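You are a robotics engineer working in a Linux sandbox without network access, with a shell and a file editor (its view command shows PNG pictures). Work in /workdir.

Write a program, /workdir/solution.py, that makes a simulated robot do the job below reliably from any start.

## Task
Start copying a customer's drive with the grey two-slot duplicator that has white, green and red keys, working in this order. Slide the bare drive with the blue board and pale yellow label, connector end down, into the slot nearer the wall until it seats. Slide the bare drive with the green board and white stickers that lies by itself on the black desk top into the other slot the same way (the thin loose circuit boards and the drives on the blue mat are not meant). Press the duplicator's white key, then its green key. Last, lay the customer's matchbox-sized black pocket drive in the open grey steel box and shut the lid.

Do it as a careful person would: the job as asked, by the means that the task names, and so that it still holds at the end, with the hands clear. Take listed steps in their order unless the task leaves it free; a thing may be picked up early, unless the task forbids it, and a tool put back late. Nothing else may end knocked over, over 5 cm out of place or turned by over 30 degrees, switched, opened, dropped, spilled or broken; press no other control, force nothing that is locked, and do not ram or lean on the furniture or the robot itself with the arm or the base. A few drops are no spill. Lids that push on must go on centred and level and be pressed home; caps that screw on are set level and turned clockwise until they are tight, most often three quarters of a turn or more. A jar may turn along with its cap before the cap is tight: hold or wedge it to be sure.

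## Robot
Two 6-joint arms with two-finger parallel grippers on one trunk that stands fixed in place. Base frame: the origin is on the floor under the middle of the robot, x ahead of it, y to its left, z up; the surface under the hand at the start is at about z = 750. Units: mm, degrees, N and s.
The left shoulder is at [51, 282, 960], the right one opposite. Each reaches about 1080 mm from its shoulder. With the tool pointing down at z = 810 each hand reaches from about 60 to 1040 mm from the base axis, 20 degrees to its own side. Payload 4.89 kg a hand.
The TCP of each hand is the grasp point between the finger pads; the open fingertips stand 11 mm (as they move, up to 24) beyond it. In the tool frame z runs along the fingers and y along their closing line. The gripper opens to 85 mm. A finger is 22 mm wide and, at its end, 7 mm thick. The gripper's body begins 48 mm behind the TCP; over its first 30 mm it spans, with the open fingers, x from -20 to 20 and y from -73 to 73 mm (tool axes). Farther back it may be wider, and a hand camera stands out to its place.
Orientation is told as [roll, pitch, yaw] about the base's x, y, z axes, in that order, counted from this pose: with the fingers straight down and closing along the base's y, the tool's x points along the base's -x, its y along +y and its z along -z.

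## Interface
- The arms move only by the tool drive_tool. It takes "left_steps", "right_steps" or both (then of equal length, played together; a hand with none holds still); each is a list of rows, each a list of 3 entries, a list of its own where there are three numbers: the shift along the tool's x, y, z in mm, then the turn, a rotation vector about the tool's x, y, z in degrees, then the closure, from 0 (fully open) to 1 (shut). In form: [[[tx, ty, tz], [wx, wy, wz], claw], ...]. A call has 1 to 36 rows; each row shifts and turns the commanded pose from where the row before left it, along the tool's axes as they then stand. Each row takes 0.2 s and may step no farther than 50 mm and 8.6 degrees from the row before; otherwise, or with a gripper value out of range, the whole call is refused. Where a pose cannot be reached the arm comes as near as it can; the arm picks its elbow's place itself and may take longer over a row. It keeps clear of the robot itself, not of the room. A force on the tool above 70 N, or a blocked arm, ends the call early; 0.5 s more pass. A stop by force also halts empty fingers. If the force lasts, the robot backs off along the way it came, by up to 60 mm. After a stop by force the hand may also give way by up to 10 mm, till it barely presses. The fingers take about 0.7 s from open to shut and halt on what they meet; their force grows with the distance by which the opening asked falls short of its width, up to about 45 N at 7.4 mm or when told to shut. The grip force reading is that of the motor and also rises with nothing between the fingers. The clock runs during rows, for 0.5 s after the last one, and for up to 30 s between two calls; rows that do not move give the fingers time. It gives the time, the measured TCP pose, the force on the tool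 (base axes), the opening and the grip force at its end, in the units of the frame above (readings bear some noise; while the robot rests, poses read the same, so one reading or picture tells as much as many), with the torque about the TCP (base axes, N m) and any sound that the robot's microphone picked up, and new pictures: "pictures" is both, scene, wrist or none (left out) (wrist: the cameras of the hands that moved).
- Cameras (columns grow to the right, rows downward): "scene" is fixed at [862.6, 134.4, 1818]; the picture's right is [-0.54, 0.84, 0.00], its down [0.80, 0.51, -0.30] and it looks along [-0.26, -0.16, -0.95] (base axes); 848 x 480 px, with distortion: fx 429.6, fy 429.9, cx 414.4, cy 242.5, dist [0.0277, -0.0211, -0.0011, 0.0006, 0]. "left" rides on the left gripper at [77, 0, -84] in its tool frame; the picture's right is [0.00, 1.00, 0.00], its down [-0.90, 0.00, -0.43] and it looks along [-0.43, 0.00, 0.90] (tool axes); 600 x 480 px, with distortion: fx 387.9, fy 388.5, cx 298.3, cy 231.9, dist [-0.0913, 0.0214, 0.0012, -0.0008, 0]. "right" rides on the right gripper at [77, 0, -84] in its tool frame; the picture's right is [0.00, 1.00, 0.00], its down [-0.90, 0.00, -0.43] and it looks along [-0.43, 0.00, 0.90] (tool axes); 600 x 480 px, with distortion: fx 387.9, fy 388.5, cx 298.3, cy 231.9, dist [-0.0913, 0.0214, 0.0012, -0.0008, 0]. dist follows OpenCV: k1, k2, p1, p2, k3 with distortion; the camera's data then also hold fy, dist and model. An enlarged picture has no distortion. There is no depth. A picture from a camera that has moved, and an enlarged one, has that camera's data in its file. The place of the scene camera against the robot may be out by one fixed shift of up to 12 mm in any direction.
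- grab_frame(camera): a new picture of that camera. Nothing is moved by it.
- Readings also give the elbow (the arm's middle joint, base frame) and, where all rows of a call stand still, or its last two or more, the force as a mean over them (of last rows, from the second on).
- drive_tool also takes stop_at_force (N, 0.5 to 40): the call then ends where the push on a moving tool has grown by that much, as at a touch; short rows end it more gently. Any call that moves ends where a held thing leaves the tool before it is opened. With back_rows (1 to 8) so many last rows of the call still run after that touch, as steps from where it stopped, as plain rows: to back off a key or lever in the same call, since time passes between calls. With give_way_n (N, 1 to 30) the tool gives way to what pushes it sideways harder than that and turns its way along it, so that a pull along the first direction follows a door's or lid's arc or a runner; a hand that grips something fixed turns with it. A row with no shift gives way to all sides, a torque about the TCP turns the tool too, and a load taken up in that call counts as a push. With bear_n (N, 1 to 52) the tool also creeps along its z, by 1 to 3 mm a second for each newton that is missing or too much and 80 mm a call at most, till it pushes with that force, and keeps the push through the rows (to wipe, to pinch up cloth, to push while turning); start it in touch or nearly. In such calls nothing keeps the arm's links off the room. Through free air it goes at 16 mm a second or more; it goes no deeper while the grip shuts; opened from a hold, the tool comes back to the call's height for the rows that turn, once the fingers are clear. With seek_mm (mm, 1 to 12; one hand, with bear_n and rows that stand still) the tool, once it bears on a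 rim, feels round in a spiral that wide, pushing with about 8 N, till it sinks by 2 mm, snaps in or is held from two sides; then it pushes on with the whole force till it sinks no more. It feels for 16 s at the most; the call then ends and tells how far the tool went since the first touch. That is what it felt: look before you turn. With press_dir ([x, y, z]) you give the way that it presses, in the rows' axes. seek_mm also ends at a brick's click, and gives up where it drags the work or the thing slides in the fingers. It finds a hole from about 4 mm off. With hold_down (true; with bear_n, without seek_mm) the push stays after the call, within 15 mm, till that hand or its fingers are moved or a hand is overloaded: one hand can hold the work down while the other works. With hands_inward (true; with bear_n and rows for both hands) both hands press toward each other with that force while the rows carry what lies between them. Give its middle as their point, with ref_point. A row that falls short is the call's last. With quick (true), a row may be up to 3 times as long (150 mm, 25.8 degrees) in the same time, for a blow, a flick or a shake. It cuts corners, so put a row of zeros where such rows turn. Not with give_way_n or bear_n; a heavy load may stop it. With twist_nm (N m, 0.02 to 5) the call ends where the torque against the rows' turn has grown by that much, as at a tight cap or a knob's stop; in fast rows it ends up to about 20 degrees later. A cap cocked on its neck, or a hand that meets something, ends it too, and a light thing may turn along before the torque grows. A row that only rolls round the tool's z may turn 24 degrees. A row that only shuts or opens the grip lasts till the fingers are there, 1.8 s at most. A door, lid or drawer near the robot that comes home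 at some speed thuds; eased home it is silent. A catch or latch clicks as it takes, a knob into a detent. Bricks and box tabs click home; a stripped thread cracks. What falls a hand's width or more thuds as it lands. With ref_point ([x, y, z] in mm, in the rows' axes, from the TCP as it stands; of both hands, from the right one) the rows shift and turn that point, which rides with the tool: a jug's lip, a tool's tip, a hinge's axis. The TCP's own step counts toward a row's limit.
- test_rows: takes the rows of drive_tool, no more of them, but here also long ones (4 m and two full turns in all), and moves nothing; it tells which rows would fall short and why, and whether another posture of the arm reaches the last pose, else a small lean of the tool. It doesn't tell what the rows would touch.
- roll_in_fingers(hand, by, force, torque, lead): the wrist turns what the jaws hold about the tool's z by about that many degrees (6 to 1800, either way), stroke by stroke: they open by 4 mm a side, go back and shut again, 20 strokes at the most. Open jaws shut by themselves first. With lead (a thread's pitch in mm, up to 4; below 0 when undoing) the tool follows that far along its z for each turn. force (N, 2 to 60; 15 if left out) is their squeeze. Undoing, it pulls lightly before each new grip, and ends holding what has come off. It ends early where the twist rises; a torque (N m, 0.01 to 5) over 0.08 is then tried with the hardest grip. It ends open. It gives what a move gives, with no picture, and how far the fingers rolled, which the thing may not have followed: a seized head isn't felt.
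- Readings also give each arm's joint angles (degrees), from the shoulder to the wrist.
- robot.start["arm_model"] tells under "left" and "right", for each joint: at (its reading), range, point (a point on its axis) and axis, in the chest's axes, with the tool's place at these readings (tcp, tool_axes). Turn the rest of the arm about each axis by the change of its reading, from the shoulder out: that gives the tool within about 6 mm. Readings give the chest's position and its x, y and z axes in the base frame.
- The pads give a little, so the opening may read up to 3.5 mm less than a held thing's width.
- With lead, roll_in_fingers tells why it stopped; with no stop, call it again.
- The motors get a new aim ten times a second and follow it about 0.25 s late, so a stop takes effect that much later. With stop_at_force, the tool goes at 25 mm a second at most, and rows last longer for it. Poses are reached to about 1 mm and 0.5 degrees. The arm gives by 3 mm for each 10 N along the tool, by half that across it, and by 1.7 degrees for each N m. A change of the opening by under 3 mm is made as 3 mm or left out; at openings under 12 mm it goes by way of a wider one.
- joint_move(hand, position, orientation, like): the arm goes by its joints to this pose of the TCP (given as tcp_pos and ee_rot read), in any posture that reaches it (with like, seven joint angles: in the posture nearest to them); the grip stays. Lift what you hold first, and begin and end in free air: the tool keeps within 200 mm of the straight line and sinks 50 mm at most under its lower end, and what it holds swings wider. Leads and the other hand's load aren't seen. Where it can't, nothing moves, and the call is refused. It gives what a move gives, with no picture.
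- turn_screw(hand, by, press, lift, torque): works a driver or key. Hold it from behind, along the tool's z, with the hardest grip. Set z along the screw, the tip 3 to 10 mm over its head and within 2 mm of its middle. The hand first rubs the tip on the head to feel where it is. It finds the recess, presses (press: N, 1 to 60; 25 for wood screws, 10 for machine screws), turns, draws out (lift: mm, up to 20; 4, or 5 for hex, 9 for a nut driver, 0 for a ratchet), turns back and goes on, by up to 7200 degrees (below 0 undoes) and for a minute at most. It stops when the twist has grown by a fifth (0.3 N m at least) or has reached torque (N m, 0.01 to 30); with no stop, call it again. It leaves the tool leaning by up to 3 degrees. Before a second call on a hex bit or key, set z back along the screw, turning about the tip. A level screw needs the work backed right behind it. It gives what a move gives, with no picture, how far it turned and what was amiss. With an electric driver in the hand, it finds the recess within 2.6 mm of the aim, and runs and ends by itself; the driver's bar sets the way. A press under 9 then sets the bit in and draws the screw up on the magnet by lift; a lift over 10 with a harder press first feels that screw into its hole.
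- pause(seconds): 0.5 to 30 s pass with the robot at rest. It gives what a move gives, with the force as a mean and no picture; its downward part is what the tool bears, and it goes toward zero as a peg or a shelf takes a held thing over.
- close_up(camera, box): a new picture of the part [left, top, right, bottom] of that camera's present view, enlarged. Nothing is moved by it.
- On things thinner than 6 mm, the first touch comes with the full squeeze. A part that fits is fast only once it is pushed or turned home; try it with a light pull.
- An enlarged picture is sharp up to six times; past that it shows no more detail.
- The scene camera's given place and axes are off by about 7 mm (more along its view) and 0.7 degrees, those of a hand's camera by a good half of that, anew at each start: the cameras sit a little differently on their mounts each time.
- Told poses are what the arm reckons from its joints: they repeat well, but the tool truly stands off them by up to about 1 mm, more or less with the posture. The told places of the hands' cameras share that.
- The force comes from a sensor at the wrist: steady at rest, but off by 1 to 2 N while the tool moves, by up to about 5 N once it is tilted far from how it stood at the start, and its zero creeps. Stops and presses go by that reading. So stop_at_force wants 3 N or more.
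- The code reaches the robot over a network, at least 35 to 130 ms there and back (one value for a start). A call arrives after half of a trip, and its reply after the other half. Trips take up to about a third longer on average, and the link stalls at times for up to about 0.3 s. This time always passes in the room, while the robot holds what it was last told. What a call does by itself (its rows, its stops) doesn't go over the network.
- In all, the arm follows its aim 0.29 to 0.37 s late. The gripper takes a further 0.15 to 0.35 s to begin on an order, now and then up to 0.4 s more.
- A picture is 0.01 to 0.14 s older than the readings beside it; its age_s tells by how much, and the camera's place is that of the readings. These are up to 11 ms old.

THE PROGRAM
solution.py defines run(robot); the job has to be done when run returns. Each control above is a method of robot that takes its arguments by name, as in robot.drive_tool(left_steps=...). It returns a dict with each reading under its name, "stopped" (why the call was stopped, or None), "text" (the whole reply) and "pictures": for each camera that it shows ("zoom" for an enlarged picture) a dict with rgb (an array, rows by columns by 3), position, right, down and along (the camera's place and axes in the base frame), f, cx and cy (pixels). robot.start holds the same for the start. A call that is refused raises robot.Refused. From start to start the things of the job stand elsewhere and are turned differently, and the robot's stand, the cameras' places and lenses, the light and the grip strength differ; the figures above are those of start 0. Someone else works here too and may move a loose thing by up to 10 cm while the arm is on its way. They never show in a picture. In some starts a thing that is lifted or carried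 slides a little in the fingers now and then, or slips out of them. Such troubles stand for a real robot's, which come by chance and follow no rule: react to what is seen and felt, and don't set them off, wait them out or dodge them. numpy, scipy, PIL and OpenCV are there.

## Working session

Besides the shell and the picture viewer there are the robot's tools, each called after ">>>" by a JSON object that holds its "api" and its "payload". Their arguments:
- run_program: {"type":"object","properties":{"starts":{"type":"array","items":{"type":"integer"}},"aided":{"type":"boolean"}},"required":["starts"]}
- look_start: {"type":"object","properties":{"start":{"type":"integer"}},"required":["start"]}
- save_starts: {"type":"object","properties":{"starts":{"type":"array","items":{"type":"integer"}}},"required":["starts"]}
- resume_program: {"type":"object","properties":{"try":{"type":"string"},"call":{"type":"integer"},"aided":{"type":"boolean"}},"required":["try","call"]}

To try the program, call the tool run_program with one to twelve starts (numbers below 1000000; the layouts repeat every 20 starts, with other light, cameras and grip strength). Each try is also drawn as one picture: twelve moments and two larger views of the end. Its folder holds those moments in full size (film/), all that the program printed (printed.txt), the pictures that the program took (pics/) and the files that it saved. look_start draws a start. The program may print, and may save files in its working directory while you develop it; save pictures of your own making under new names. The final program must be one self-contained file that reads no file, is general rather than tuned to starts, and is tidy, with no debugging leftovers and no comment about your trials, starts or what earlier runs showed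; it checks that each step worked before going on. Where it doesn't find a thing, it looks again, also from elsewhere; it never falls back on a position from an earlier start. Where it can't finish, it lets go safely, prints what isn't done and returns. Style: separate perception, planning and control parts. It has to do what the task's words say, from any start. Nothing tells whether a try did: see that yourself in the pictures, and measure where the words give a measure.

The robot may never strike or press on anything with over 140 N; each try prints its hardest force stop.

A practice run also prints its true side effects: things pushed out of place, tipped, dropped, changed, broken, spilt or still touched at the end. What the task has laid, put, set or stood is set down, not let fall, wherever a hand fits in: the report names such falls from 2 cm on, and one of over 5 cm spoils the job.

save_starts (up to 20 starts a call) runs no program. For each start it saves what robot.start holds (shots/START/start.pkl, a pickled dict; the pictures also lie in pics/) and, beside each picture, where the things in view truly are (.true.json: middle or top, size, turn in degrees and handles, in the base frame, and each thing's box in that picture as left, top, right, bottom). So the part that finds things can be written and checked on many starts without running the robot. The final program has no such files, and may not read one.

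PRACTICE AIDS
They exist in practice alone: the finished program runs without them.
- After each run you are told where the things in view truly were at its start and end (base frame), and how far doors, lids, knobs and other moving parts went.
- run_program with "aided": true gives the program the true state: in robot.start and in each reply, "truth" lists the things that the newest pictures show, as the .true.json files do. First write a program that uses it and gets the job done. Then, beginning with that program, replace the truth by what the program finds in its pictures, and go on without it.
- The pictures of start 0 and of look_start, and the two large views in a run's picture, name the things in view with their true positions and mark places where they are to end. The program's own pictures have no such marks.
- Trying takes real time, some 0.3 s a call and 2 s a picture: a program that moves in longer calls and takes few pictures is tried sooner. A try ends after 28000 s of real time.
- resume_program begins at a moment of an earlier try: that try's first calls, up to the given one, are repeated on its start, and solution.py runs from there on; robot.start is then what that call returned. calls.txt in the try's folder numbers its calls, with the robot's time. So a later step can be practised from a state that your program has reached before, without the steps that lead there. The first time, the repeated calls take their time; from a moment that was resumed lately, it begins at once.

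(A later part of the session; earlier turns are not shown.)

>>> {"api": "run_program", "payload": {"starts": [101,104,105,112,114,115,116,117,118], "aided": true}}

```text
start 101: the program ran to its end; ended at 423 s after 234 calls; force stops 0; side effects: none; picture: runs/027_start101/film.png
truly, at the start (base frame, mm): old customer drive middle [850.0, 50.0, 755.0], turned 90.0 degrees; duplicator's source bay top [1048.0, 50.0, 772.0], turned -90.0 degrees; new blank drive middle [690.0, 90.0, 755.0], turned 90.0 degrees; duplicator's target bay top [1014.0, 50.0, 772.0], turned -90.0 degrees; duplicator power key middle [985.0, 94.0, 809.0], slid to -0.0 (shut 0.0, open 2.0); duplicator clone key middle [985.0, 50.0, 809.0], slid to -0.0 (shut 0.0, open 2.0); small pocket drive middle [854.0, -140.0, 755.0], turned -90.0 degrees; steel drive box top [386.0, -103.0, 753.0], turned -50.0 degrees; steel box lid middle [453.0, -45.0, 854.0], turned to 110.0 degrees (shut 0.0, open 110.0); box lock screw middle [466.0, -40.0, 898.0], turned to -0.0 degrees (shut 0.0, open 90.0); black rubber bumper middle [620.0, 180.0, 753.0], turned -60.0 degrees; free grey cable end middle [677.0, 245.0, 753.0], turned 172.0 degrees; black adapter plug middle [545.0, 244.0, 754.0], turned -160.0 degrees; black rubber bumper middle [632.0, 158.0, 753.0], turned 10.0 degrees; second grey cable end middle [712.0, 245.0, 753.0], turned -170.0 degrees; mouse menu button middle [625.0, 422.0, 787.0], slid to -0.0 (shut 0.0, open 1.0)
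truly, at the end (base frame, mm): old customer drive middle [1050.0, 50.0, 822.0], turned -90.0 degrees; duplicator's source bay top [1048.0, 50.0, 772.0], turned -90.0 degrees; new blank drive middle [1014.0, 50.0, 822.0], turned -90.0 degrees; duplicator's target bay top [1014.0, 50.0, 772.0], turned -90.0 degrees; duplicator power key middle [985.0, 94.0, 809.0], slid to -0.0 (shut 0.0, open 2.0); duplicator clone key middle [985.0, 50.0, 809.0], slid to -0.0 (shut 0.0, open 2.0); steel drive box top [386.0, -103.0, 753.0], turned -49.0 degrees; steel box lid middle [378.0, -109.0, 786.0], turned to -0.0 degrees (shut 0.0, open 110.0); kitchen scale tare button middle [533.0, -399.0, 769.0], slid to -0.0 (shut 0.0, open 2.0); mouse main button middle [624.0, 446.0, 787.0], slid to -0.0 (shut 0.0, open 1.0); mouse menu button middle [625.0, 422.0, 787.0], slid to -0.0 (shut 0.0, open 1.0); keyboard right arrow key middle [564.0, 528.0, 771.0], slid to -0.0 (shut 0.0, open 3.0); black wireless mouse middle [599.0, 432.0, 772.0], turned -86.0 degrees; keyboard down arrow key middle [564.0, 547.0, 771.0], slid to -0.0 (shut 0.0, open 3.0); keyboard page down key middle [583.0, 528.0, 772.0], slid to -0.0 (shut 0.0, open 3.0); keyboard up arrow key middle [583.0, 547.0, 772.0], slid to -0.0 (shut 0.0, open 3.0)
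truly, parts that move: duplicator power key slides from 0 (shut) to 2 (open) mm: -0 at the start, -0 to 1.7 on the way, -0 at the end; duplicator clone key slides from 0 (shut) to 2 (open) mm: -0 at the start, -0 to 1.7 on the way, -0 at the end; steel box lid turns from 0 (shut) to 110 (open) degrees: 110 at the start, -0 to 110 on the way, -0 at the end; box lock screw turns from 0 (shut) to 90 (open) degrees: -0 at the start, -0 to -0 on the way, 0 at the end; mouse menu button slides from 0 (shut) to 1 (open) mm: -0 at the start, -0 to -0 on the way, -0 at the end; kitchen scale tare button slides from 0 (shut) to 2 (open) mm: -0 at the start, -0 to -0 on the way, -0 at the end; mouse main button slides from 0 (shut) to 1 (open) mm: -0 at the start, -0 to -0 on the way, -0 at the end; keyboard right arrow key slides from 0 (shut) to 3 (open) mm: -0 at the start, -0 to -0 on the way, -0 at the end
All steps are done.

start 104: the program ran to its end; ended at 395 s after 218 calls; force stops 0; side effects: none; picture: runs/027_start104/film.png
truly, at the start (base frame, mm): old customer drive middle [850.0, 50.0, 755.0], turned 90.0 degrees; duplicator's source bay top [1048.0, 50.0, 772.0], turned -90.0 degrees; new blank drive middle [690.0, 90.0, 755.0], turned 90.0 degrees; duplicator's target bay top [1014.0, 50.0, 772.0], turned -90.0 degrees; duplicator power key middle [985.0, 94.0, 809.0], slid to -0.0 (shut 0.0, open 2.0); duplicator clone key middle [985.0, 50.0, 809.0], slid to -0.0 (shut 0.0, open 2.0); small pocket drive middle [854.0, -140.0, 755.0], turned -90.0 degrees; steel drive box top [365.0, -128.0, 753.0], turned -113.0 degrees; steel box lid middle [447.0, -162.0, 854.0], turned to 110.0 degrees (shut 0.0, open 110.0); box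 lock screw middle [457.0, -171.0, 898.0], turned to -0.0 degrees (shut 0.0, open 90.0); kitchen scale tare button middle [533.0, -399.0, 769.0], slid to -0.0 (shut 0.0, open 2.0); kitchen scale middle [625.0, -355.0, 759.0], turned -97.0 degrees; marker pen middle [525.0, 90.0, 759.0], turned -84.0 degrees; black adapter plug middle [545.0, 244.0, 754.0], turned -160.0 degrees; black rubber bumper middle [620.0, 180.0, 753.0], turned -60.0 degrees; black rubber bumper middle [632.0, 158.0, 753.0], turned 10.0 degrees
truly, at the end (base frame, mm): old customer drive middle [1048.0, 50.0, 822.0], turned -90.0 degrees; duplicator's source bay top [1048.0, 50.0, 772.0], turned -90.0 degrees; new blank drive middle [1013.0, 50.0, 822.0], turned -90.0 degrees; duplicator's target bay top [1014.0, 50.0, 772.0], turned -90.0 degrees; duplicator power key middle [985.0, 94.0, 809.0], slid to -0.0 (shut 0.0, open 2.0); duplicator clone key middle [985.0, 50.0, 809.0], slid to -0.0 (shut 0.0, open 2.0); steel drive box top [365.0, -128.0, 753.0], turned -113.0 degrees; steel box lid middle [356.0, -124.0, 786.0], turned to -0.0 degrees (shut 0.0, open 110.0); kitchen scale tare button middle [533.0, -399.0, 769.0], slid to -0.0 (shut 0.0, open 2.0); mouse main button middle [624.0, 446.0, 787.0], slid to -0.0 (shut 0.0, open 1.0); mouse menu button middle [625.0, 422.0, 787.0], slid to -0.0 (shut 0.0, open 1.0); keyboard right arrow key middle [564.0, 528.0, 771.0], slid to -0.0 (shut 0.0, open 3.0); black wireless mouse middle [599.0, 432.0, 772.0], turned -86.0 degrees; keyboard down arrow key middle [564.0, 547.0, 771.0], slid to -0.0 (shut 0.0, open 3.0); keyboard page down key middle [583.0, 528.0, 772.0], slid to -0.0 (shut 0.0, open 3.0); keyboard up arrow key middle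 [583.0, 547.0, 772.0], slid to -0.0 (shut 0.0, open 3.0)
truly, parts that move: duplicator power key slides from 0 (shut) to 2 (open) mm: -0 at the start, -0 to 1.7 on the way, -0 at the end; duplicator clone key slides from 0 (shut) to 2 (open) mm: -0 at the start, -0 to 1.7 on the way, -0 at the end; steel box lid turns from 0 (shut) to 110 (open) degrees: 110 at the start, -0 to 110 on the way, -0 at the end; box lock screw turns from 0 (shut) to 90 (open) degrees: -0 at the start, -0 to -0 on the way, 0 at the end; kitchen scale tare button slides from 0 (shut) to 2 (open) mm: -0 at the start, -0 to -0 on the way, -0 at the end; mouse main button slides from 0 (shut) to 1 (open) mm: -0 at the start, -0 to -0 on the way, -0 at the end; mouse menu button slides from 0 (shut) to 1 (open) mm: -0 at the start, -0 to -0 on the way, -0 at the end; keyboard right arrow key slides from 0 (shut) to 3 (open) mm: -0 at the start, -0 to -0 on the way, -0 at the end
All steps are done.

start 105: the program ran to its end; ended at 459 s after 258 calls; force stops 0; side effects: none; picture: runs/027_start105/film.png
truly, at the start (base frame, mm): old customer drive middle [850.0, 50.0, 755.0], turned 90.0 degrees; duplicator's source bay top [1048.0, 50.0, 772.0], turned -90.0 degrees; new blank drive middle [690.0, 90.0, 755.0], turned 90.0 degrees; duplicator's target bay top [1014.0, 50.0, 772.0], turned -90.0 degrees; duplicator power key middle [985.0, 94.0, 809.0], slid to -0.0 (shut 0.0, open 2.0); duplicator clone key middle [985.0, 50.0, 809.0], slid to -0.0 (shut 0.0, open 2.0); small pocket drive middle [854.0, -140.0, 755.0], turned -90.0 degrees; steel drive box top [427.0, -138.0, 753.0], turned -79.0 degrees; steel box lid middle [513.0, -120.0, 854.0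], turned to 110.0 degrees (shut 0.0, open 110.0); box lock screw middle [527.0, -122.0, 898.0], turned to -0.0 degrees (shut 0.0, open 90.0); free grey cable end middle [677.0, 245.0, 753.0], turned 172.0 degrees; mouse menu button middle [625.0, 422.0, 787.0], slid to -0.0 (shut 0.0, open 1.0); black adapter plug middle [545.0, 244.0, 754.0], turned -160.0 degrees; black rubber bumper middle [620.0, 180.0, 753.0], turned -60.0 degrees; second grey cable end middle [712.0, 245.0, 753.0], turned -170.0 degrees; black rubber bumper middle [632.0, 158.0, 753.0], turned 10.0 degrees
truly, at the end (base frame, mm): old customer drive middle [1047.0, 49.0, 822.0], turned -90.0 degrees; duplicator's source bay top [1048.0, 50.0, 772.0], turned -90.0 degrees; new blank drive middle [1016.0, 49.0, 822.0], turned -90.0 degrees; duplicator's target bay top [1014.0, 50.0, 772.0], turned -90.0 degrees; duplicator power key middle [985.0, 94.0, 809.0], slid to -0.0 (shut 0.0, open 2.0); duplicator clone key middle [985.0, 50.0, 809.0], slid to -0.0 (shut 0.0, open 2.0); small pocket drive middle [424.0, -140.0, 757.0], turned -90.0 degrees; steel drive box top [427.0, -138.0, 753.0], turned -79.0 degrees; steel box lid middle [417.0, -140.0, 786.0], turned to -0.0 degrees (shut 0.0, open 110.0); kitchen scale tare button middle [533.0, -399.0, 769.0], slid to -0.0 (shut 0.0, open 2.0); mouse menu button middle [625.0, 422.0, 787.0], slid to -0.0 (shut 0.0, open 1.0); black wireless mouse middle [599.0, 432.0, 772.0], turned -86.0 degrees; kitchen scale middle [625.0, -355.0, 759.0], turned -97.0 degrees; black adapter plug middle [545.0, 244.0, 754.0], turned -160.0 degrees; box lock screw middle [373.0, -153.0, 783.0], turned to 0.0 degrees (shut 0.0, open 90.0)
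truly, parts that move: duplicator power key slides from 0 (shut) to 2 (open) mm: -0 at the start, -0 to 1.7 on the way, -0 at the end; duplicator clone key slides from 0 (shut) to 2 (open) mm: -0 at the start, -0 to 1.6 on the way, -0 at the end; steel box lid turns from 0 (shut) to 110 (open) degrees: 110 at the start, -0 to 110 on the way, -0 at the end; box lock screw turns from 0 (shut) to 90 (open) degrees: -0 at the start, -0 to -0 on the way, 0 at the end; mouse menu button slides from 0 (shut) to 1 (open) mm: -0 at the start, -0 to -0 on the way, -0 at the end; mouse wheel turns from 0 (shut) to 360 (open) degrees: 0 at the start, 0 to 0 on the way, 0 at the end; kitchen scale tare button slides from 0 (shut) to 2 (open) mm: -0 at the start, -0 to -0 on the way, -0 at the end; mouse main button slides from 0 (shut) to 1 (open) mm: -0 at the start, -0 to -0 on the way, -0 at the end
Setback while trying to seat the green drive in the near slot: the green drive slipped out of the fingers
All steps are done.

start 112: the program ran to its end; ended at 518 s after 322 calls; force stops 0; side effects: none; picture: runs/027_start112/film.png
truly, at the start (base frame, mm): old customer drive middle [850.0, 50.0, 755.0], turned 90.0 degrees; duplicator's source bay top [1048.0, 50.0, 772.0], turned -90.0 degrees; new blank drive middle [690.0, 90.0, 755.0], turned 90.0 degrees; duplicator's target bay top [1014.0, 50.0, 772.0], turned -90.0 degrees; duplicator power key middle [985.0, 94.0, 809.0], slid to -0.0 (shut 0.0, open 2.0); duplicator clone key middle [985.0, 50.0, 809.0], slid to -0.0 (shut 0.0, open 2.0); small pocket drive middle [854.0, -140.0, 755.0], turned -90.0 degrees; steel drive box top [379.0, -39.0, 753.0], turned -37.0 degrees; steel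 box lid middle [432.0, 31.0, 854.0], turned to 110.0 degrees (shut 0.0, open 110.0); box lock screw middle [443.0, 39.0, 898.0], turned to -0.0 degrees (shut 0.0, open 90.0); black adapter plug middle [545.0, 244.0, 754.0], turned -160.0 degrees; monitor power button middle [807.0, 411.0, 971.0], slid to -0.0 (shut 0.0, open 1.0); black rubber bumper middle [620.0, 180.0, 753.0], turned -60.0 degrees; marker pen middle [525.0, 90.0, 759.0], turned -84.0 degrees; black rubber bumper middle [632.0, 158.0, 753.0], turned 10.0 degrees; mouse menu button middle [625.0, 422.0, 787.0], slid to -0.0 (shut 0.0, open 1.0)
truly, at the end (base frame, mm): old customer drive middle [1049.0, 50.0, 822.0], turned -90.0 degrees; duplicator's source bay top [1048.0, 50.0, 772.0], turned -90.0 degrees; new blank drive middle [1014.0, 51.0, 822.0], turned -90.0 degrees; duplicator's target bay top [1014.0, 50.0, 772.0], turned -90.0 degrees; duplicator power key middle [985.0, 94.0, 809.0], slid to -0.0 (shut 0.0, open 2.0); duplicator clone key middle [985.0, 50.0, 809.0], slid to -0.0 (shut 0.0, open 2.0); small pocket drive middle [380.0, -43.0, 757.0], turned -90.0 degrees; steel drive box top [380.0, -38.0, 753.0], turned -37.0 degrees; steel box lid middle [374.0, -47.0, 786.0], turned to -0.0 degrees (shut 0.0, open 110.0); kitchen scale tare button middle [533.0, -399.0, 769.0], slid to -0.0 (shut 0.0, open 2.0); mouse main button middle [624.0, 446.0, 787.0], slid to -0.0 (shut 0.0, open 1.0); mouse menu button middle [625.0, 422.0, 787.0], slid to -0.0 (shut 0.0, open 1.0); keyboard right arrow key middle [564.0, 529.0, 771.0], slid to -0.0 (shut 0.0, open 3.0); black wireless mouse middle [599.0, 432.0, 772.0], turned -86.0 degrees; mouse wheel middle [627.0, 434.0, 783.0],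 turned to 0.0 degrees (shut 0.0, open 360.0); keyboard down arrow key middle [564.0, 548.0, 771.0], slid to -0.0 (shut 0.0, open 3.0)
truly, parts that move: duplicator power key slides from 0 (shut) to 2 (open) mm: -0 at the start, -0 to 1.8 on the way, -0 at the end; duplicator clone key slides from 0 (shut) to 2 (open) mm: -0 at the start, -0 to 1.7 on the way, -0 at the end; steel box lid turns from 0 (shut) to 110 (open) degrees: 110 at the start, -0 to 110 on the way, -0 at the end; box lock screw turns from 0 (shut) to 90 (open) degrees: -0 at the start, -0 to -0 on the way, 0 at the end; monitor power button slides from 0 (shut) to 1 (open) mm: -0 at the start, -0 to -0 on the way, -0 at the end; mouse menu button slides from 0 (shut) to 1 (open) mm: -0 at the start, -0 to -0 on the way, -0 at the end; kitchen scale tare button slides from 0 (shut) to 2 (open) mm: -0 at the start, -0 to -0 on the way, -0 at the end; mouse main button slides from 0 (shut) to 1 (open) mm: -0 at the start, -0 to -0 on the way, -0 at the end
Setback while trying to seat the green drive in the near slot: the green drive slipped out of the fingers
All steps are done.

start 114: the program ran to its end; ended at 409 s after 224 calls; force stops 0; side effects: none; picture: runs/027_start114/film.png
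truly, at the start (base frame, mm): old customer drive middle [850.0, 50.0, 755.0], turned 90.0 degrees; duplicator's source bay top [1048.0, 50.0, 772.0], turned -90.0 degrees; new blank drive middle [690.0, 90.0, 755.0], turned 90.0 degrees; duplicator's target bay top [1014.0, 50.0, 772.0], turned -90.0 degrees; duplicator power key middle [985.0, 94.0, 809.0], slid to -0.0 (shut 0.0, open 2.0); duplicator clone key middle [985.0, 50.0, 809.0], slid to -0.0 (shut 0.0, open 2.0); small pocket drive middle [854.0, -140.0, 755.0], turned -90.0 degrees; steel drive box top [397.0, -207.0, 753.0], turned -19.0 degrees; steel box lid middle [426.0, -124.0, 854.0], turned to 110.0 degrees (shut 0.0, open 110.0); kitchen scale middle [625.0, -355.0, 759.0], turned -97.0 degrees; marker pen middle [525.0, 90.0, 759.0], turned -84.0 degrees; kitchen scale tare button middle [533.0, -399.0, 769.0], slid to -0.0 (shut 0.0, open 2.0); black rubber bumper middle [620.0, 180.0, 753.0], turned -60.0 degrees; black rubber bumper middle [632.0, 158.0, 753.0], turned 10.0 degrees; black adapter plug middle [545.0, 244.0, 754.0], turned -160.0 degrees; free grey cable end middle [677.0, 245.0, 753.0], turned 172.0 degrees
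truly, at the end (base frame, mm): old customer drive middle [1047.0, 50.0, 822.0], turned -90.0 degrees; new blank drive middle [1016.0, 50.0, 822.0], turned -90.0 degrees; duplicator power key middle [985.0, 94.0, 809.0], slid to -0.0 (shut 0.0, open 2.0); duplicator clone key middle [985.0, 50.0, 809.0], slid to -0.0 (shut 0.0, open 2.0); steel drive box top [398.0, -207.0, 753.0], turned -19.0 degrees; steel box lid middle [394.0, -217.0, 786.0], turned to -0.0 degrees (shut 0.0, open 110.0); kitchen scale tare button middle [533.0, -399.0, 769.0], slid to -0.0 (shut 0.0, open 2.0); box lock screw middle [383.0, -261.0, 783.0], turned to 0.0 degrees (shut 0.0, open 90.0); mouse main button middle [624.0, 446.0, 787.0], slid to -0.0 (shut 0.0, open 1.0); mouse menu button middle [625.0, 422.0, 787.0], slid to -0.0 (shut 0.0, open 1.0); keyboard right arrow key middle [564.0, 528.0, 771.0], slid to -0.0 (shut 0.0, open 3.0); black wireless mouse middle [599.0, 432.0, 772.0], turned -86.0 degrees; keyboard down arrow key middle [564.0, 547.0, 771.0], slid to -0.0 (shut 0.0, open 3.0); keyboard page down key middle [583.0, 528.0, 772.0], slid to -0.0 (shut 0.0, open 3.0); keyboard up arrow key middle [583.0, 547.0, 772.0], slid to -0.0 (shut 0.0, open 3.0); keyboard left arrow key middle [564.0, 567.0, 771.0], slid to -0.0 (shut 0.0, open 3.0)
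truly, parts that move: duplicator power key slides from 0 (shut) to 2 (open) mm: -0 at the start, -0 to 1.7 on the way, -0 at the end; duplicator clone key slides from 0 (shut) to 2 (open) mm: -0 at the start, -0 to 1.7 on the way, -0 at the end; steel box lid turns from 0 (shut) to 110 (open) degrees: 110 at the start, -0 to 110 on the way, -0 at the end; kitchen scale tare button slides from 0 (shut) to 2 (open) mm: -0 at the start, -0 to -0 on the way, -0 at the end; mouse main button slides from 0 (shut) to 1 (open) mm: -0 at the start, -0 to -0 on the way, -0 at the end; mouse menu button slides from 0 (shut) to 1 (open) mm: -0 at the start, -0 to -0 on the way, -0 at the end; keyboard right arrow key slides from 0 (shut) to 3 (open) mm: -0 at the start, -0 to -0 on the way, -0 at the end; mouse wheel turns from 0 (shut) to 360 (open) degrees: 0 at the start, 0 to 0 on the way, 0 at the end
Setback while trying to seat the green drive in the near slot: the green drive slipped out of the fingers
All steps are done.

start 115: the program ran to its end; ended at 414 s after 227 calls; force stops 0; side effects: none; picture: runs/027_start115/film.png
truly, at the start (base frame, mm): old customer drive middle [850.0, 50.0, 755.0], turned 90.0 degrees; duplicator's source bay top [1048.0, 50.0, 772.0], turned -90.0 degrees; new blank drive middle [690.0, 90.0, 755.0], turned 90.0 degrees; duplicator's target bay top [1014.0, 50.0, 772.0], turned -90.0 degrees; duplicator power key middle [985.0, 94.0, 809.0], slid to -0.0 (shut 0.0, open 2.0); duplicator clone key middle [985.0, 50.0, 809.0], slid to -0.0 (shut 0.0, open 2.0); small pocket drive middle [854.0, -140.0, 755.0], turned -90.0 degrees; steel drive box top [422.0, -157.0, 753.0], turned -154.0 degrees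; steel box lid middle [460.0, -237.0, 854.0], turned to 110.0 degrees (shut 0.0, open 110.0); box lock screw middle [462.0, -251.0, 898.0], turned to -0.0 degrees (shut 0.0, open 90.0); black adapter plug middle [545.0, 244.0, 754.0], turned -160.0 degrees; black rubber bumper middle [620.0, 180.0, 753.0], turned -60.0 degrees; marker pen middle [525.0, 90.0, 759.0], turned -84.0 degrees; steel drive box middle [419.0, -151.0, 767.0], turned -154.0 degrees; black rubber bumper middle [632.0, 158.0, 753.0], turned 10.0 degrees; kitchen scale tare button middle [533.0, -399.0, 769.0], slid to -0.0 (shut 0.0, open 2.0)
truly, at the end (base frame, mm): old customer drive middle [1048.0, 49.0, 822.0], turned -90.0 degrees; duplicator's source bay top [1048.0, 50.0, 772.0], turned -90.0 degrees; new blank drive middle [1014.0, 49.0, 822.0], turned -90.0 degrees; duplicator's target bay top [1014.0, 50.0, 772.0], turned -90.0 degrees; duplicator power key middle [985.0, 94.0, 809.0], slid to -0.0 (shut 0.0, open 2.0); duplicator clone key middle [985.0, 50.0, 809.0], slid to -0.0 (shut 0.0, open 2.0); small pocket drive middle [422.0, -152.0, 757.0], turned -90.0 degrees; steel drive box top [422.0, -157.0, 753.0], turned -154.0 degrees; steel box lid middle [418.0, -148.0, 786.0], turned to -0.0 degrees (shut 0.0, open 110.0); kitchen scale tare button middle [533.0, -399.0, 769.0], slid to -0.0 (shut 0.0, open 2.0); mouse main button middle [624.0, 446.0, 787.0], slid to -0.0 (shut 0.0, open 1.0); mouse menu button middle [625.0, 422.0, 787.0], slid to -0.0 (shut 0.0, open 1.0); keyboard right arrow key middle [564.0, 528.0, 771.0], slid to -0.0 (shut 0.0, open 3.0); black wireless mouse middle [599.0, 432.0, 772.0], turned -86.0 degrees; keyboard down arrow key middle [564.0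, 547.0, 771.0], slid to -0.0 (shut 0.0, open 3.0); keyboard page down key middle [583.0, 528.0, 772.0], slid to -0.0 (shut 0.0, open 3.0)
truly, parts that move: duplicator power key slides from 0 (shut) to 2 (open) mm: -0 at the start, -0 to 1.7 on the way, -0 at the end; duplicator clone key slides from 0 (shut) to 2 (open) mm: -0 at the start, -0 to 1.7 on the way, -0 at the end; steel box lid turns from 0 (shut) to 110 (open) degrees: 110 at the start, -0 to 110 on the way, -0 at the end; box lock screw turns from 0 (shut) to 90 (open) degrees: -0 at the start, -0 to -0 on the way, 0 at the end; kitchen scale tare button slides from 0 (shut) to 2 (open) mm: -0 at the start, -0 to -0 on the way, -0 at the end; mouse main button slides from 0 (shut) to 1 (open) mm: -0 at the start, -0 to -0 on the way, -0 at the end; mouse menu button slides from 0 (shut) to 1 (open) mm: -0 at the start, -0 to -0 on the way, -0 at the end; keyboard right arrow key slides from 0 (shut) to 3 (open) mm: -0 at the start, -0 to -0 on the way, -0 at the end
All steps are done.

start 116: the program ran to its end; ended at 2418 s after 442 calls; force stops 0; side effects: none; picture: runs/027_start116/film.png
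truly, at the start (base frame, mm): old customer drive middle [850.0, 50.0, 755.0], turned 90.0 degrees; duplicator's source bay top [1048.0, 50.0, 772.0], turned -90.0 degrees; new blank drive middle [690.0, 90.0, 755.0], turned 90.0 degrees; duplicator's target bay top [1014.0, 50.0, 772.0], turned -90.0 degrees; duplicator power key middle [985.0, 94.0, 809.0], slid to -0.0 (shut 0.0, open 2.0); duplicator clone key middle [985.0, 50.0, 809.0], slid to -0.0 (shut 0.0, open 2.0); small pocket drive middle [854.0, -140.0, 755.0], turned -90.0 degrees; steel drive box top [373.0, -11.0, 753.0], turned -97.0 degrees; steel box lid middle [461.0, -22.0, 854.0], turned to 110.0 degrees (shut 0.0, open 110.0); box lock screw middle [473.0, -28.0, 898.0], turned to -0.0 degrees (shut 0.0, open 90.0); black adapter plug middle [545.0, 244.0, 754.0], turned -160.0 degrees; folded blue wiping cloth middle [590.0, -135.0, 753.0], its own corners [[503.0, -71.0, 751.0], [503.0, -78.0, 753.0], [507.0, -76.0, 754.0], [511.0, -73.0, 756.0]], 27% lying open; black rubber bumper middle [620.0, 180.0, 753.0], turned -60.0 degrees; marker pen middle [525.0, 90.0, 759.0], turned -84.0 degrees; black rubber bumper middle [632.0, 158.0, 753.0], turned 10.0 degrees; free grey cable end middle [677.0, 245.0, 753.0], turned 172.0 degrees
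truly, at the end (base frame, mm): old customer drive middle [1048.0, 49.0, 822.0], turned -90.0 degrees; duplicator's source bay top [1048.0, 50.0, 772.0], turned -90.0 degrees; new blank drive middle [1014.0, 50.0, 822.0], turned -90.0 degrees; duplicator's target bay top [1014.0, 50.0, 772.0], turned -90.0 degrees; duplicator power key middle [985.0, 94.0, 809.0], slid to -0.0 (shut 0.0, open 2.0); duplicator clone key middle [985.0, 50.0, 809.0], slid to -0.0 (shut 0.0, open 2.0); small pocket drive middle [378.0, -79.0, 765.0], turned 84.0 degrees; steel drive box top [373.0, -11.0, 753.0], turned -97.0 degrees; steel box lid middle [461.0, -22.0, 854.0], turned to 110.0 degrees (shut 0.0, open 110.0); kitchen scale tare button middle [533.0, -399.0, 769.0], slid to -0.0 (shut 0.0, open 2.0); mouse main button middle [624.0, 446.0, 787.0], slid to -0.0 (shut 0.0, open 1.0); mouse menu button middle [625.0, 422.0, 787.0], slid to -0.0 (shut 0.0, open 1.0); keyboard right arrow key middle [564.0, 529.0, 771.0], slid to -0.0 (shut 0.0, open 3.0); black wireless mouse middle [599.0, 432.0, 772.0], turned -86.0 degrees; keyboard down arrow key middle [564.0, 548.0, 771.0], slid to -0.0 (shut 0.0, open 3.0); keyboard page down key middle [583.0, 528.0, 772.0], slid to -0.0 (shut 0.0, open 3.0)
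truly, parts that move: duplicator power key slides from 0 (shut) to 2 (open) mm: -0 at the start, -0 to 1.7 on the way, -0 at the end; duplicator clone key slides from 0 (shut) to 2 (open) mm: -0 at the start, -0 to 1.7 on the way, -0 at the end; steel box lid turns from 0 (shut) to 110 (open) degrees: 110 at the start, 110 to 110 on the way, 110 at the end; box lock screw turns from 0 (shut) to 90 (open) degrees: -0 at the start, -0 to -0 on the way, -0 at the end; kitchen scale tare button slides from 0 (shut) to 2 (open) mm: -0 at the start, -0 to -0 on the way, -0 at the end; mouse main button slides from 0 (shut) to 1 (open) mm: -0 at the start, -0 to -0 on the way, -0 at the end; mouse menu button slides from 0 (shut) to 1 (open) mm: -0 at the start, -0 to -0 on the way, -0 at the end; keyboard right arrow key slides from 0 (shut) to 3 (open) mm: -0 at the start, -0 to -0 on the way, -0 at the end
Setback while trying to lay the pocket drive in the box: the pocket drive slipped out of the fingers
Setback while trying to lay the pocket drive in the box: the pocket drive slipped out of the fingers
Setback while trying to lay the pocket drive in the box: the pocket drive slipped out of the fingers
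Setback while trying to lay the pocket drive in the box: the pocket drive was not found
Setback while trying to lay the pocket drive in the box: the pocket drive was not found
Setback while trying to lay the pocket drive in the box: the pocket drive was not found
Setback while trying to lay the pocket drive in the box: the pocket drive was not found
Setback while trying to lay the pocket drive in the box: the pocket drive was not found
Not done: lay the pocket drive in the box; shut the lid

start 117: the program ran to its end; ended at 556 s after 314 calls; force stops 0; side effects: none; picture: runs/027_start117/film.png
truly, at the start (base frame, mm): old customer drive middle [850.0, 0.0, 755.0], turned 90.0 degrees; duplicator's source bay top [1034.0, -21.0, 772.0], turned -101.0 degrees; new blank drive middle [690.0, 40.0, 755.0], turned 90.0 degrees; duplicator's target bay top [1000.0, -15.0, 772.0], turned -101.0 degrees; duplicator power key middle [980.0, 34.0, 809.0], slid to -0.0 (shut 0.0, open 2.0); duplicator clone key middle [972.0, -9.0, 809.0], slid to -0.0 (shut 0.0, open 2.0); small pocket drive middle [854.0, -190.0, 755.0], turned -90.0 degrees; steel drive box top [393.0, -34.0, 753.0], turned -132.0 degrees; steel box lid middle [459.0, -93.0, 854.0], turned to 110.0 degrees (shut 0.0, open 110.0); box lock screw middle [465.0, -105.0, 898.0], turned to -0.0 degrees (shut 0.0, open 90.0); mouse menu button middle [625.0, 372.0, 787.0], slid to -0.0 (shut 0.0, open 1.0); free grey cable end middle [677.0, 195.0, 753.0], turned 172.0 degrees; second grey cable end middle [712.0, 195.0, 753.0], turned -170.0 degrees; mouse wheel middle [627.0, 384.0, 783.0], turned to 0.0 degrees (shut 0.0, open 360.0); mouse main button middle [624.0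, 396.0, 787.0], slid to -0.0 (shut 0.0, open 1.0); black rubber bumper middle [620.0, 130.0, 753.0], turned -60.0 degrees
truly, at the end (base frame, mm): old customer drive middle [1033.0, -21.0, 822.0], turned -101.0 degrees; duplicator's source bay top [1033.0, -21.0, 772.0], turned -101.0 degrees; new blank drive middle [999.0, -15.0, 822.0], turned -101.0 degrees; duplicator power key middle [980.0, 34.0, 809.0], slid to -0.0 (shut 0.0, open 2.0); duplicator clone key middle [972.0, -9.0, 809.0], slid to -0.0 (shut 0.0, open 2.0); small pocket drive middle [391.0, -30.0, 757.0], turned -89.0 degrees; steel drive box top [393.0, -34.0, 753.0], turned -132.0 degrees; steel box lid middle [386.0, -27.0, 786.0], turned to -0.0 degrees (shut 0.0, open 110.0); kitchen scale tare button middle [533.0, -449.0, 769.0], slid to -0.0 (shut 0.0, open 2.0); keyboard right arrow key middle [564.0, 479.0, 771.0], slid to -0.0 (shut 0.0, open 3.0); keyboard down arrow key middle [564.0, 498.0, 771.0], slid to -0.0 (shut 0.0, open 3.0); keyboard page down key middle [583.0, 478.0, 772.0], slid to -0.0 (shut 0.0, open 3.0); keyboard left arrow key middle [564.0, 517.0, 771.0], slid to -0.0 (shut 0.0, open 3.0); mouse main button middle [624.0, 396.0, 787.0], slid to -0.0 (shut 0.0, open 1.0); keyboard up arrow key middle [583.0, 497.0, 772.0], slid to -0.0 (shut 0.0, open 3.0); mouse menu button middle [625.0, 372.0, 787.0], slid to -0.0 (shut 0.0, open 1.0)
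truly, parts that move: duplicator power key slides from 0 (shut) to 2 (open) mm: -0 at the start, -0 to 1.6 on the way, -0 at the end; duplicator clone key slides from 0 (shut) to 2 (open) mm: -0 at the start, -0 to 1.9 on the way, -0 at the end; steel box lid turns from 0 (shut) to 110 (open) degrees: 110 at the start, -0 to 110 on the way, -0 at the end; box lock screw turns from 0 (shut) to 90 (open) degrees: -0 at the start, -0 to -0 on the way, 0 at the end; mouse menu button slides from 0 (shut) to 1 (open) mm: -0 at the start, -0 to -0 on the way, -0 at the end; mouse wheel turns from 0 (shut) to 360 (open) degrees: 0 at the start, 0 to 0 on the way, 0 at the end; mouse main button slides from 0 (shut) to 1 (open) mm: -0 at the start, -0 to -0 on the way, -0 at the end; kitchen scale tare button slides from 0 (shut) to 2 (open) mm: -0 at the start, -0 to -0 on the way, -0 at the end
Setback while trying to seat the blue drive in the far slot: the left hand has no way to its goal
Setback while trying to seat the blue drive in the far slot: the blue drive is no longer where it was
Setback while trying to seat the blue drive in the far slot: the left hand has no way to its goal
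All steps are done.

start 118: the program ran to its end; ended at 714 s after 377 calls; force stops 0; side effects: none; picture: runs/027_start118/film.png
truly, at the start (base frame, mm): old customer drive middle [850.0, 100.0, 755.0], turned 90.0 degrees; duplicator's source bay top [1048.0, 100.0, 772.0], turned -90.0 degrees; new blank drive middle [690.0, 140.0, 755.0], turned 90.0 degrees; duplicator's target bay top [1014.0, 100.0, 772.0], turned -90.0 degrees; duplicator power key middle [985.0, 144.0, 809.0], slid to -0.0 (shut 0.0, open 2.0); duplicator clone key middle [985.0, 100.0, 809.0], slid to -0.0 (shut 0.0, open 2.0); small pocket drive middle [854.0, -90.0, 755.0], turned -90.0 degrees; steel drive box top [385.0, -64.0, 753.0], turned -12.0 degrees; steel box lid middle [403.0, 22.0, 854.0], turned to 110.0 degrees (shut 0.0, open 110.0); kitchen scale middle [625.0, -305.0, 759.0], turned -97.0 degrees; kitchen scale tare button middle [533.0, -349.0, 769.0], slid to -0.0 (shut 0.0, open 2.0); white screw pot middle [750.0, -185.0, 770.0], turned -90.0 degrees; rubber stamp middle [810.0, -365.0, 788.0], turned -85.0 degrees; folded blue wiping cloth middle [590.0, -85.0, 753.0], its own corners [[503.0, -21.0, 751.0], [503.0, -28.0, 753.0], [507.0, -26.0, 754.0], [511.0, -23.0, 756.0]], 27% lying open; steel parts dish middle [875.0, -225.0, 771.0], turned -90.0 degrees; black adapter plug middle [545.0, 294.0, 754.0], turned -160.0 degrees
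truly, at the end (base frame, mm): old customer drive middle [1047.0, 100.0, 822.0], turned -90.0 degrees; new blank drive middle [1014.0, 101.0, 822.0], turned -90.0 degrees; duplicator power key middle [985.0, 144.0, 809.0], slid to -0.0 (shut 0.0, open 2.0); duplicator clone key middle [985.0, 100.0, 809.0], slid to -0.0 (shut 0.0, open 2.0); small pocket drive middle [387.0, -72.0, 757.0], turned -91.0 degrees; steel drive box top [385.0, -64.0, 753.0], turned -12.0 degrees; steel box lid middle [403.0, 22.0, 854.0], turned to 110.0 degrees (shut 0.0, open 110.0); kitchen scale tare button middle [533.0, -349.0, 769.0], slid to -0.0 (shut 0.0, open 2.0); mouse menu button middle [625.0, 472.0, 787.0], slid to -0.0 (shut 0.0, open 1.0); mouse main button middle [624.0, 496.0, 787.0], slid to -0.0 (shut 0.0, open 1.0); black wireless mouse middle [599.0, 482.0, 772.0], turned -86.0 degrees; black adapter plug middle [545.0, 294.0, 754.0], turned -160.0 degrees; keyboard right arrow key middle [564.0, 578.0, 771.0], slid to -0.0 (shut 0.0, open 3.0); keyboard page down key middle [583.0, 578.0, 772.0], slid to -0.0 (shut 0.0, open 3.0); keyboard down arrow key middle [564.0, 597.0, 771.0], slid to -0.0 (shut 0.0, open 3.0); keyboard page up key middle [602.0, 578.0, 774.0], slid to -0.0 (shut 0.0, open 3.0)
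truly, parts that move: duplicator power key slides from 0 (shut) to 2 (open) mm: -0 at the start, -0 to 1.7 on the way, -0 at the end; duplicator clone key slides from 0 (shut) to 2 (open) mm: -0 at the start, -0 to 1.7 on the way, -0 at the end; steel box lid turns from 0 (shut) to 110 (open) degrees: 110 at the start, 110 to 110 on the way, 110 at the end; kitchen scale tare button slides from 0 (shut) to 2 (open) mm: -0 at the start, -0 to -0 on the way, -0 at the end; mouse menu button slides from 0 (shut) to 1 (open) mm: -0 at the start, -0 to -0 on the way, -0 at the end; mouse main button slides from 0 (shut) to 1 (open) mm: -0 at the start, -0 to -0 on the way, -0 at the end; mouse wheel turns from 0 (shut) to 360 (open) degrees: 0 at the start, 0 to 0 on the way, 0 at the end; keyboard right arrow key slides from 0 (shut) to 3 (open) mm: -0 at the start, -0 to -0 on the way, -0 at the end
Setback while trying to shut the lid: the lid is not shut
Setback while trying to shut the lid: the lid is not shut
Setback while trying to shut the lid: the lid is not shut
Setback while trying to shut the lid: the lid is not shut
Setback while trying to shut the lid: the lid is not shut
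Setback while trying to shut the lid: the lid is not shut
Setback while trying to shut the lid: the lid is not shut
Setback while trying to shut the lid: the lid is not shut
Not done: shut the lid
```

```bash
cd /workdir; awk '/ r /{f=1} f' runs/027_start116/log.txt | awk '/inspect_box|look_at_box/{g=1} g' | cut -c1-220 | head -75
```

```text
#162 t302 r move<set_out<look_at_box n12 [ 407.1   13.6 1035.1] [ 0.  -0.2 82.6] F [ 0.4 -0.1 -0.2] gap 85.2 j6 -45.3 
    p36 steel box OK like 0.76 sup 0.87 shown 1.00 err [ 0.   2.2 -0.5  0.2 -0.2 -0.2]
    p36 steel box OK like 0.64 sup 0.74 shown 0.99 err [   0.1    2.4   -0.9   -0.    -0.  -180. ]
    p36 steel box OK like 0.55 sup 0.47 shown 1.00 err [17.1  2.1 -0.5  0.1 -0.1 -0.5]
    p36 steel box OK like 0.64 sup 0.74 shown 0.99 err [   0.1    2.4   -0.9   -0.    -0.  -180. ]
    p36 steel box OK like 0.76 sup 0.87 shown 1.00 err [ 0.   2.2 -0.5  0.2 -0.2 -0.2]
     lid_angle -> 110.0
#165 t310 r move<set_out<park n12 [ 418.6 -419.9 1120.4] [ 0.2 -0.1 -0.1] F [0.4 0.1 0. ] gap 85.2 j6 -22.0 
#170 t336 r move<set_out<survey n13 [717.9 -59.3 998.2] [-0.2  0.  -0.1] F [-0.2  0.5  0. ] gap 85.2 j6 18.6 
    p40 pocket drive OK like 0.70 sup 0.73 shown 1.00 err [ 0.5  1.5  0.4 -0.  -0.   0.3]
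#172 t344 r open_to<take<stow_pocket_drive n3 [718.  -59.8 998.4] [ 0.  -0.1  0. ] F [-0.4  0.   0.1] gap 46.1 j6 18.5 
#174 t346 r move<set_out<take n6 [ 803.9 -139.3  872.3] [-0.1  0.   0.4] F [-0.1 -0.3  0.2] gap 46.1 j6 10.6 
    p41 pocket drive OK like 0.73 sup 0.81 shown 1.00 err [ 0.4  1.5 -0.2 -0.  -0.  -0.2]
#176 t348 r move<take<stow_pocket_drive n2 [ 835.6 -139.1  804.3] [-0.2  0.2 -0.2] F [0.1 0.5 0.4] gap 46.4 j6 10.8 
    p42 pocket drive OK like 0.63 sup 0.77 shown 1.00 err [0.4 1.7 0.6 0.  0.  0.1]
     pocket drive Grip(tilt=0, roll=0, from_back=False)
#178 t351 r feel<touch_down<grip n6 [ 850.3 -138.3  780.2] [-0.2  0.1 -0.1] F [-0.3 -0.1  0.3] gap 46.4 j6 10.6 
#179 t354 r feel<touch_down<grip n19 [ 850.4 -138.6  772. ] [ 0.  -0.2  0.2] F [0.  0.  1.2] gap 46.4 j6 10.2 STOP in row 11 (right hand): the force on the tool change
#180 t355 r move<grip<_grip n1 [ 850.  -138.4  777. ] [ 0.1 -0.2  0.2] F [ 0.2 -0.1 -0.5] gap 46.4 j6 10.2 
#181 t356 r move<grip<_grip n1 [ 850.3 -138.2  775.3] [-0.2  0.2 -0.3] F [0.1 0.  0.2] gap 46.4 j6 10.8 
#182 t358 r grip<_grip<take n5 [ 850.3 -138.2  775.2] [-0.2  0.2 -0.3] F [0.  0.  0.1] gap 29.6 j6 10.8 
#183 t360 r move<take<stow_pocket_drive n3 [ 850.7 -138.1  786.7] [-0.2  0.2 -0.3] F [ 0.2  0.1 -0.3] gap 29.6 j6 10.8 
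#185 t362 r move<set_out<stow_pocket_drive n31 [ 704.5 -134.9  823.1] [-0.2  0.  -0.3] F [ 0.3 -0.1 -0.2] gap 20.4 j6 13.3 STOP in row 10 (right hand): the held thing left the tool
#186 t364 r give_up_load<move<set_out n4 [ 704.5 -134.9  823.3] [-0.2  0.2 -0.3] F [ 0.3 -0.   0.1] gap 20.4 j6 13.3 
#187 t366 r open_to<let_go<give_up_load n3 [ 704.5 -134.9  823.4] [-0.2  0.2 -0.3] F [0.3 0.  0.1] gap 44.4 j6 13.3 
#188 t367 r move<let_go<give_up_load n5 [ 704.1 -135.1  868. ] [-0.2  0.2 -0.3] F [ 0.3  0.3 -0.4] gap 44.4 j6 13.3 
PRINT Setback while trying to lay the pocket drive in the box: the pocket drive slipped out of the fingers
#190 t369 r move<set_out<rise n4 [ 703.8 -135.1 1000.3] [-0.2  0.2 -0.3] F [-0.2  0.5 -0.2] gap 44.4 j6 13.3 
#192 t372 r move<set_out<look_at_box n11 [ 419.8   16.8 1034.6] [-0.1 -0.1 82.7] F [ 0.2 -0.1  0.4] gap 44.0 j6 -45.9 
    p43 steel box OK like 0.75 sup 0.89 shown 1.00 err [-0.2  2.4 -0.9 -0.1 -0.2  0.1]
    p43 steel box OK like 0.64 sup 0.75 shown 0.96 err [  -0.2    2.4   -1.    -0.    -0.  -180. ]
    p43 steel box OK like 0.64 sup 0.75 shown 0.96 err [  -0.2    2.4   -1.    -0.    -0.  -180. ]
    p43 steel box OK like 0.75 sup 0.89 shown 1.00 err [-0.2  2.4 -0.9 -0.1 -0.2  0.1]
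     lid_angle -> 109.5
     holds_pocket_drive -> False
#195 t379 r move<set_out<survey n11 [ 622.4 -134.5 1000. ] [ 0.   0.2 -0.2] F [0.2 0.2 0.1] gap 44.4 j6 14.8 
    p44 pocket drive OK like 0.71 sup 0.75 shown 1.00 err [ 1.7  1.8 -1.7  0.4 -1.9 -0.2]
    p44 pocket drive OK like 0.71 sup 0.75 shown 1.00 err [ 1.7  1.8 -1.7  0.5 -1.9 -0.1]
    p44 pocket drive OK like 0.71 sup 0.75 shown 1.00 err [ 1.7  1.8 -1.6  0.3 -1.9 -0.2]
    p44 pocket drive OK like 0.59 sup 0.53 shown 1.00 err [-35.7   5.   58.6  -1.1  12.4   0.1]
#197 t405 r open_to<take<stow_pocket_drive n3 [ 622.3 -134.5 1000.2] [ 0.   0.2 -0.1] F [-0.1  0.3  0.1] gap 44.4 j6 14.7 
#199 t407 r move<set_out<take n5 [ 707.4 -135.3  872.3] [-0.2 -0.3 -0.1] F [-0.1  0.1  0.7] gap 44.0 j6 13.0 
    p45 pocket drive OK like 0.73 sup 0.84 shown 1.00 err [ 2.1  1.8 -1.9 -0.1 -2.9 -0.4]
#201 t409 r move<take<stow_pocket_drive n2 [ 739.4 -135.2  803.7] [-0.1  0.3 -0.1] F [-0.1  0.1  0.4] gap 44.0 j6 12.3 
    p46 pocket drive OK like 0.60 sup 0.77 shown 1.00 err [ 0.4  1.8  0.9  2.  -0.1 -0.1]
     pocket drive Grip(tilt=0, roll=0, from_back=False)
#203 t412 r feel<touch_down<grip n6 [ 752.3 -135.6  780.8] [ 0.   0.2 -0.1] F [-0.1  0.   0.3] gap 44.0 j6 12.1 
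#204 t415 r feel<touch_down<grip n19 [ 752.5 -135.4  772.4] [ 0.2 -0.1 -0.1] F [0.2 0.3 1.2] gap 44.4 j6 12.1 STOP in row 12 (right hand): the force on the tool change
#205 t416 r move<grip<_grip n1 [ 752.2 -134.8  777. ] [ 0.2 -0.2 -0.1] F [0.  0.3 0.3] gap 44.4 j6 12.1 
#206 t417 r move<grip<_grip n1 [ 752.3 -134.9  775. ] [ 0.   0.2 -0.1] F [-0.1  0.1  0.2] gap 44.4 j6 12.1 
#207 t419 r grip<_grip<take n5 [ 752.3 -134.9  775.2] [-0.5  0.  -0.1] F [ 0.2 -0.   0.5] gap 29.6 j6 12.3 
#208 t421 r move<take<stow_pocket_drive n3 [ 752.2 -135.1  786.7] [-0.5 -0.1 -0.1] F [ 0.   0.1 -0.4] gap 29.6 j6 12.3 
#210 t422 r move<set_out<stow_pocket_drive n25 [ 689.3 -133.8  823.6] [-0.4 -0.2 -0.1] F [ 0.3 -0.1 -0.2] gap 20.1 j6 13.5 STOP in row 5 (right hand): the held thing left the tool;
#211 t424 r give_up_load<move<set_out n4 [ 689.2 -133.6  823.9] [-0.5 -0.1 -0.1] F [ 0.3 -0.2 -0.2] gap 20.1 j6 13.5 
#212 t426 r open_to<let_go<give_up_load n3 [ 689.3 -133.6  823.9] [-0.5 -0.1 -0.1] F [ 0.3 -0.2 -0.2] gap 44.4 j6 13.5 
#213 t428 r move<let_go<give_up_load n5 [ 689.1 -133.7  868.4] [-0.5 -0.1 -0.1] F [ 0.4  0.  -0.1] gap 44.4 j6 13.5 
PRINT Setback while trying to lay the pocket drive in the box: the pocket drive slipped out of the fingers
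#215 t429 r move<set_out<rise n4 [ 689.3 -133.5 1000.4] [-0.4 -0.1 -0.1] F [0.  0.  0.3] gap 44.4 j6 13.5 
#217 t432 r move<set_out<look_at_box n11 [ 419.6   16.9 1035.1] [-0.2 -0.2 83. ] F [ 0.1 -0.3  0.2] gap 44.0 j6 -46.1 
    p47 steel box OK like 0.73 sup 0.90 shown 1.00 err [-0.2  2.1 -0.7 -0.1 -0.2  0.2]
    p47 steel box OK like 0.64 sup 0.77 shown 0.96 err [  -0.2    2.    -0.7    0.    -0.  -179.8]
    p47 steel box OK like 0.64 sup 0.77 shown 0.96 err [  -0.2    2.    -0.7    0.    -0.  -179.8]
    p47 steel box OK like 0.73 sup 0.90 shown 1.00 err [-0.2  2.1 -0.7 -0.1 -0.2  0.2]
     lid_angle -> 109.5
     holds_pocket_drive -> False
#220 t440 r move<set_out<survey n11 [ 607.3 -133.7  999.3] [-0.4  0.1  0.3] F [-0.1  0.2  0.2] gap 44.0 j6 15.0 
#223 t472 r move<set_out<survey n6 [ 570.  -254.   999.7] [  0.1 -15.2  44.8] F [-0.2  0.7  0.5] gap 44.0 j6 -45.4 
#226 t507 r move<set_out<survey n12 [ 569.6  -13.6 1001.4] [  0.2 -14.9 -45.1] F [ 0.4 -0.5 -0.6] gap 44.0 j6 76.7 
    p50 pocket drive OK like 0.50 sup 0.71 shown 1.00 err [ 1.7 -2.2 -3.7 -3.1 -3.2  0.2]
#228 t530 r open_to<take<stow_pocket_drive n3 [ 569.6  -13.8 1001.4] [  0.2 -14.8 -45. ] F [ 0.2 -0.6 -0.1] gap 44.0 j6 76.6 
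#230 t533 r move<set_out<take n12 [ 691.1 -140.3  870.8] [-0.1  0.1 28. ] F [-0.2 -0.1  0.4] gap 44.0 j6 -15.3 
    p51 pocket drive OK like 0.41 sup 0.71 shown 1.00 err [ 1.4  1.2 -0.6 -0.1 -0.2  0.8]
#232 t535 r move<take<stow_pocket_drive n2 [ 717.7 -121.   803.6] [-0.1  0.3 28.9] F [0.1 0.3 0.4] gap 44.0 j6 -15.1 
    p52 pocket drive OK like 0.38 sup 0.75 shown 1.00 err [ 0.9  1.   1.1  1.4 -2.1  0.4]
     pocket drive Grip(tilt=0, roll=0, from_back=False)
```

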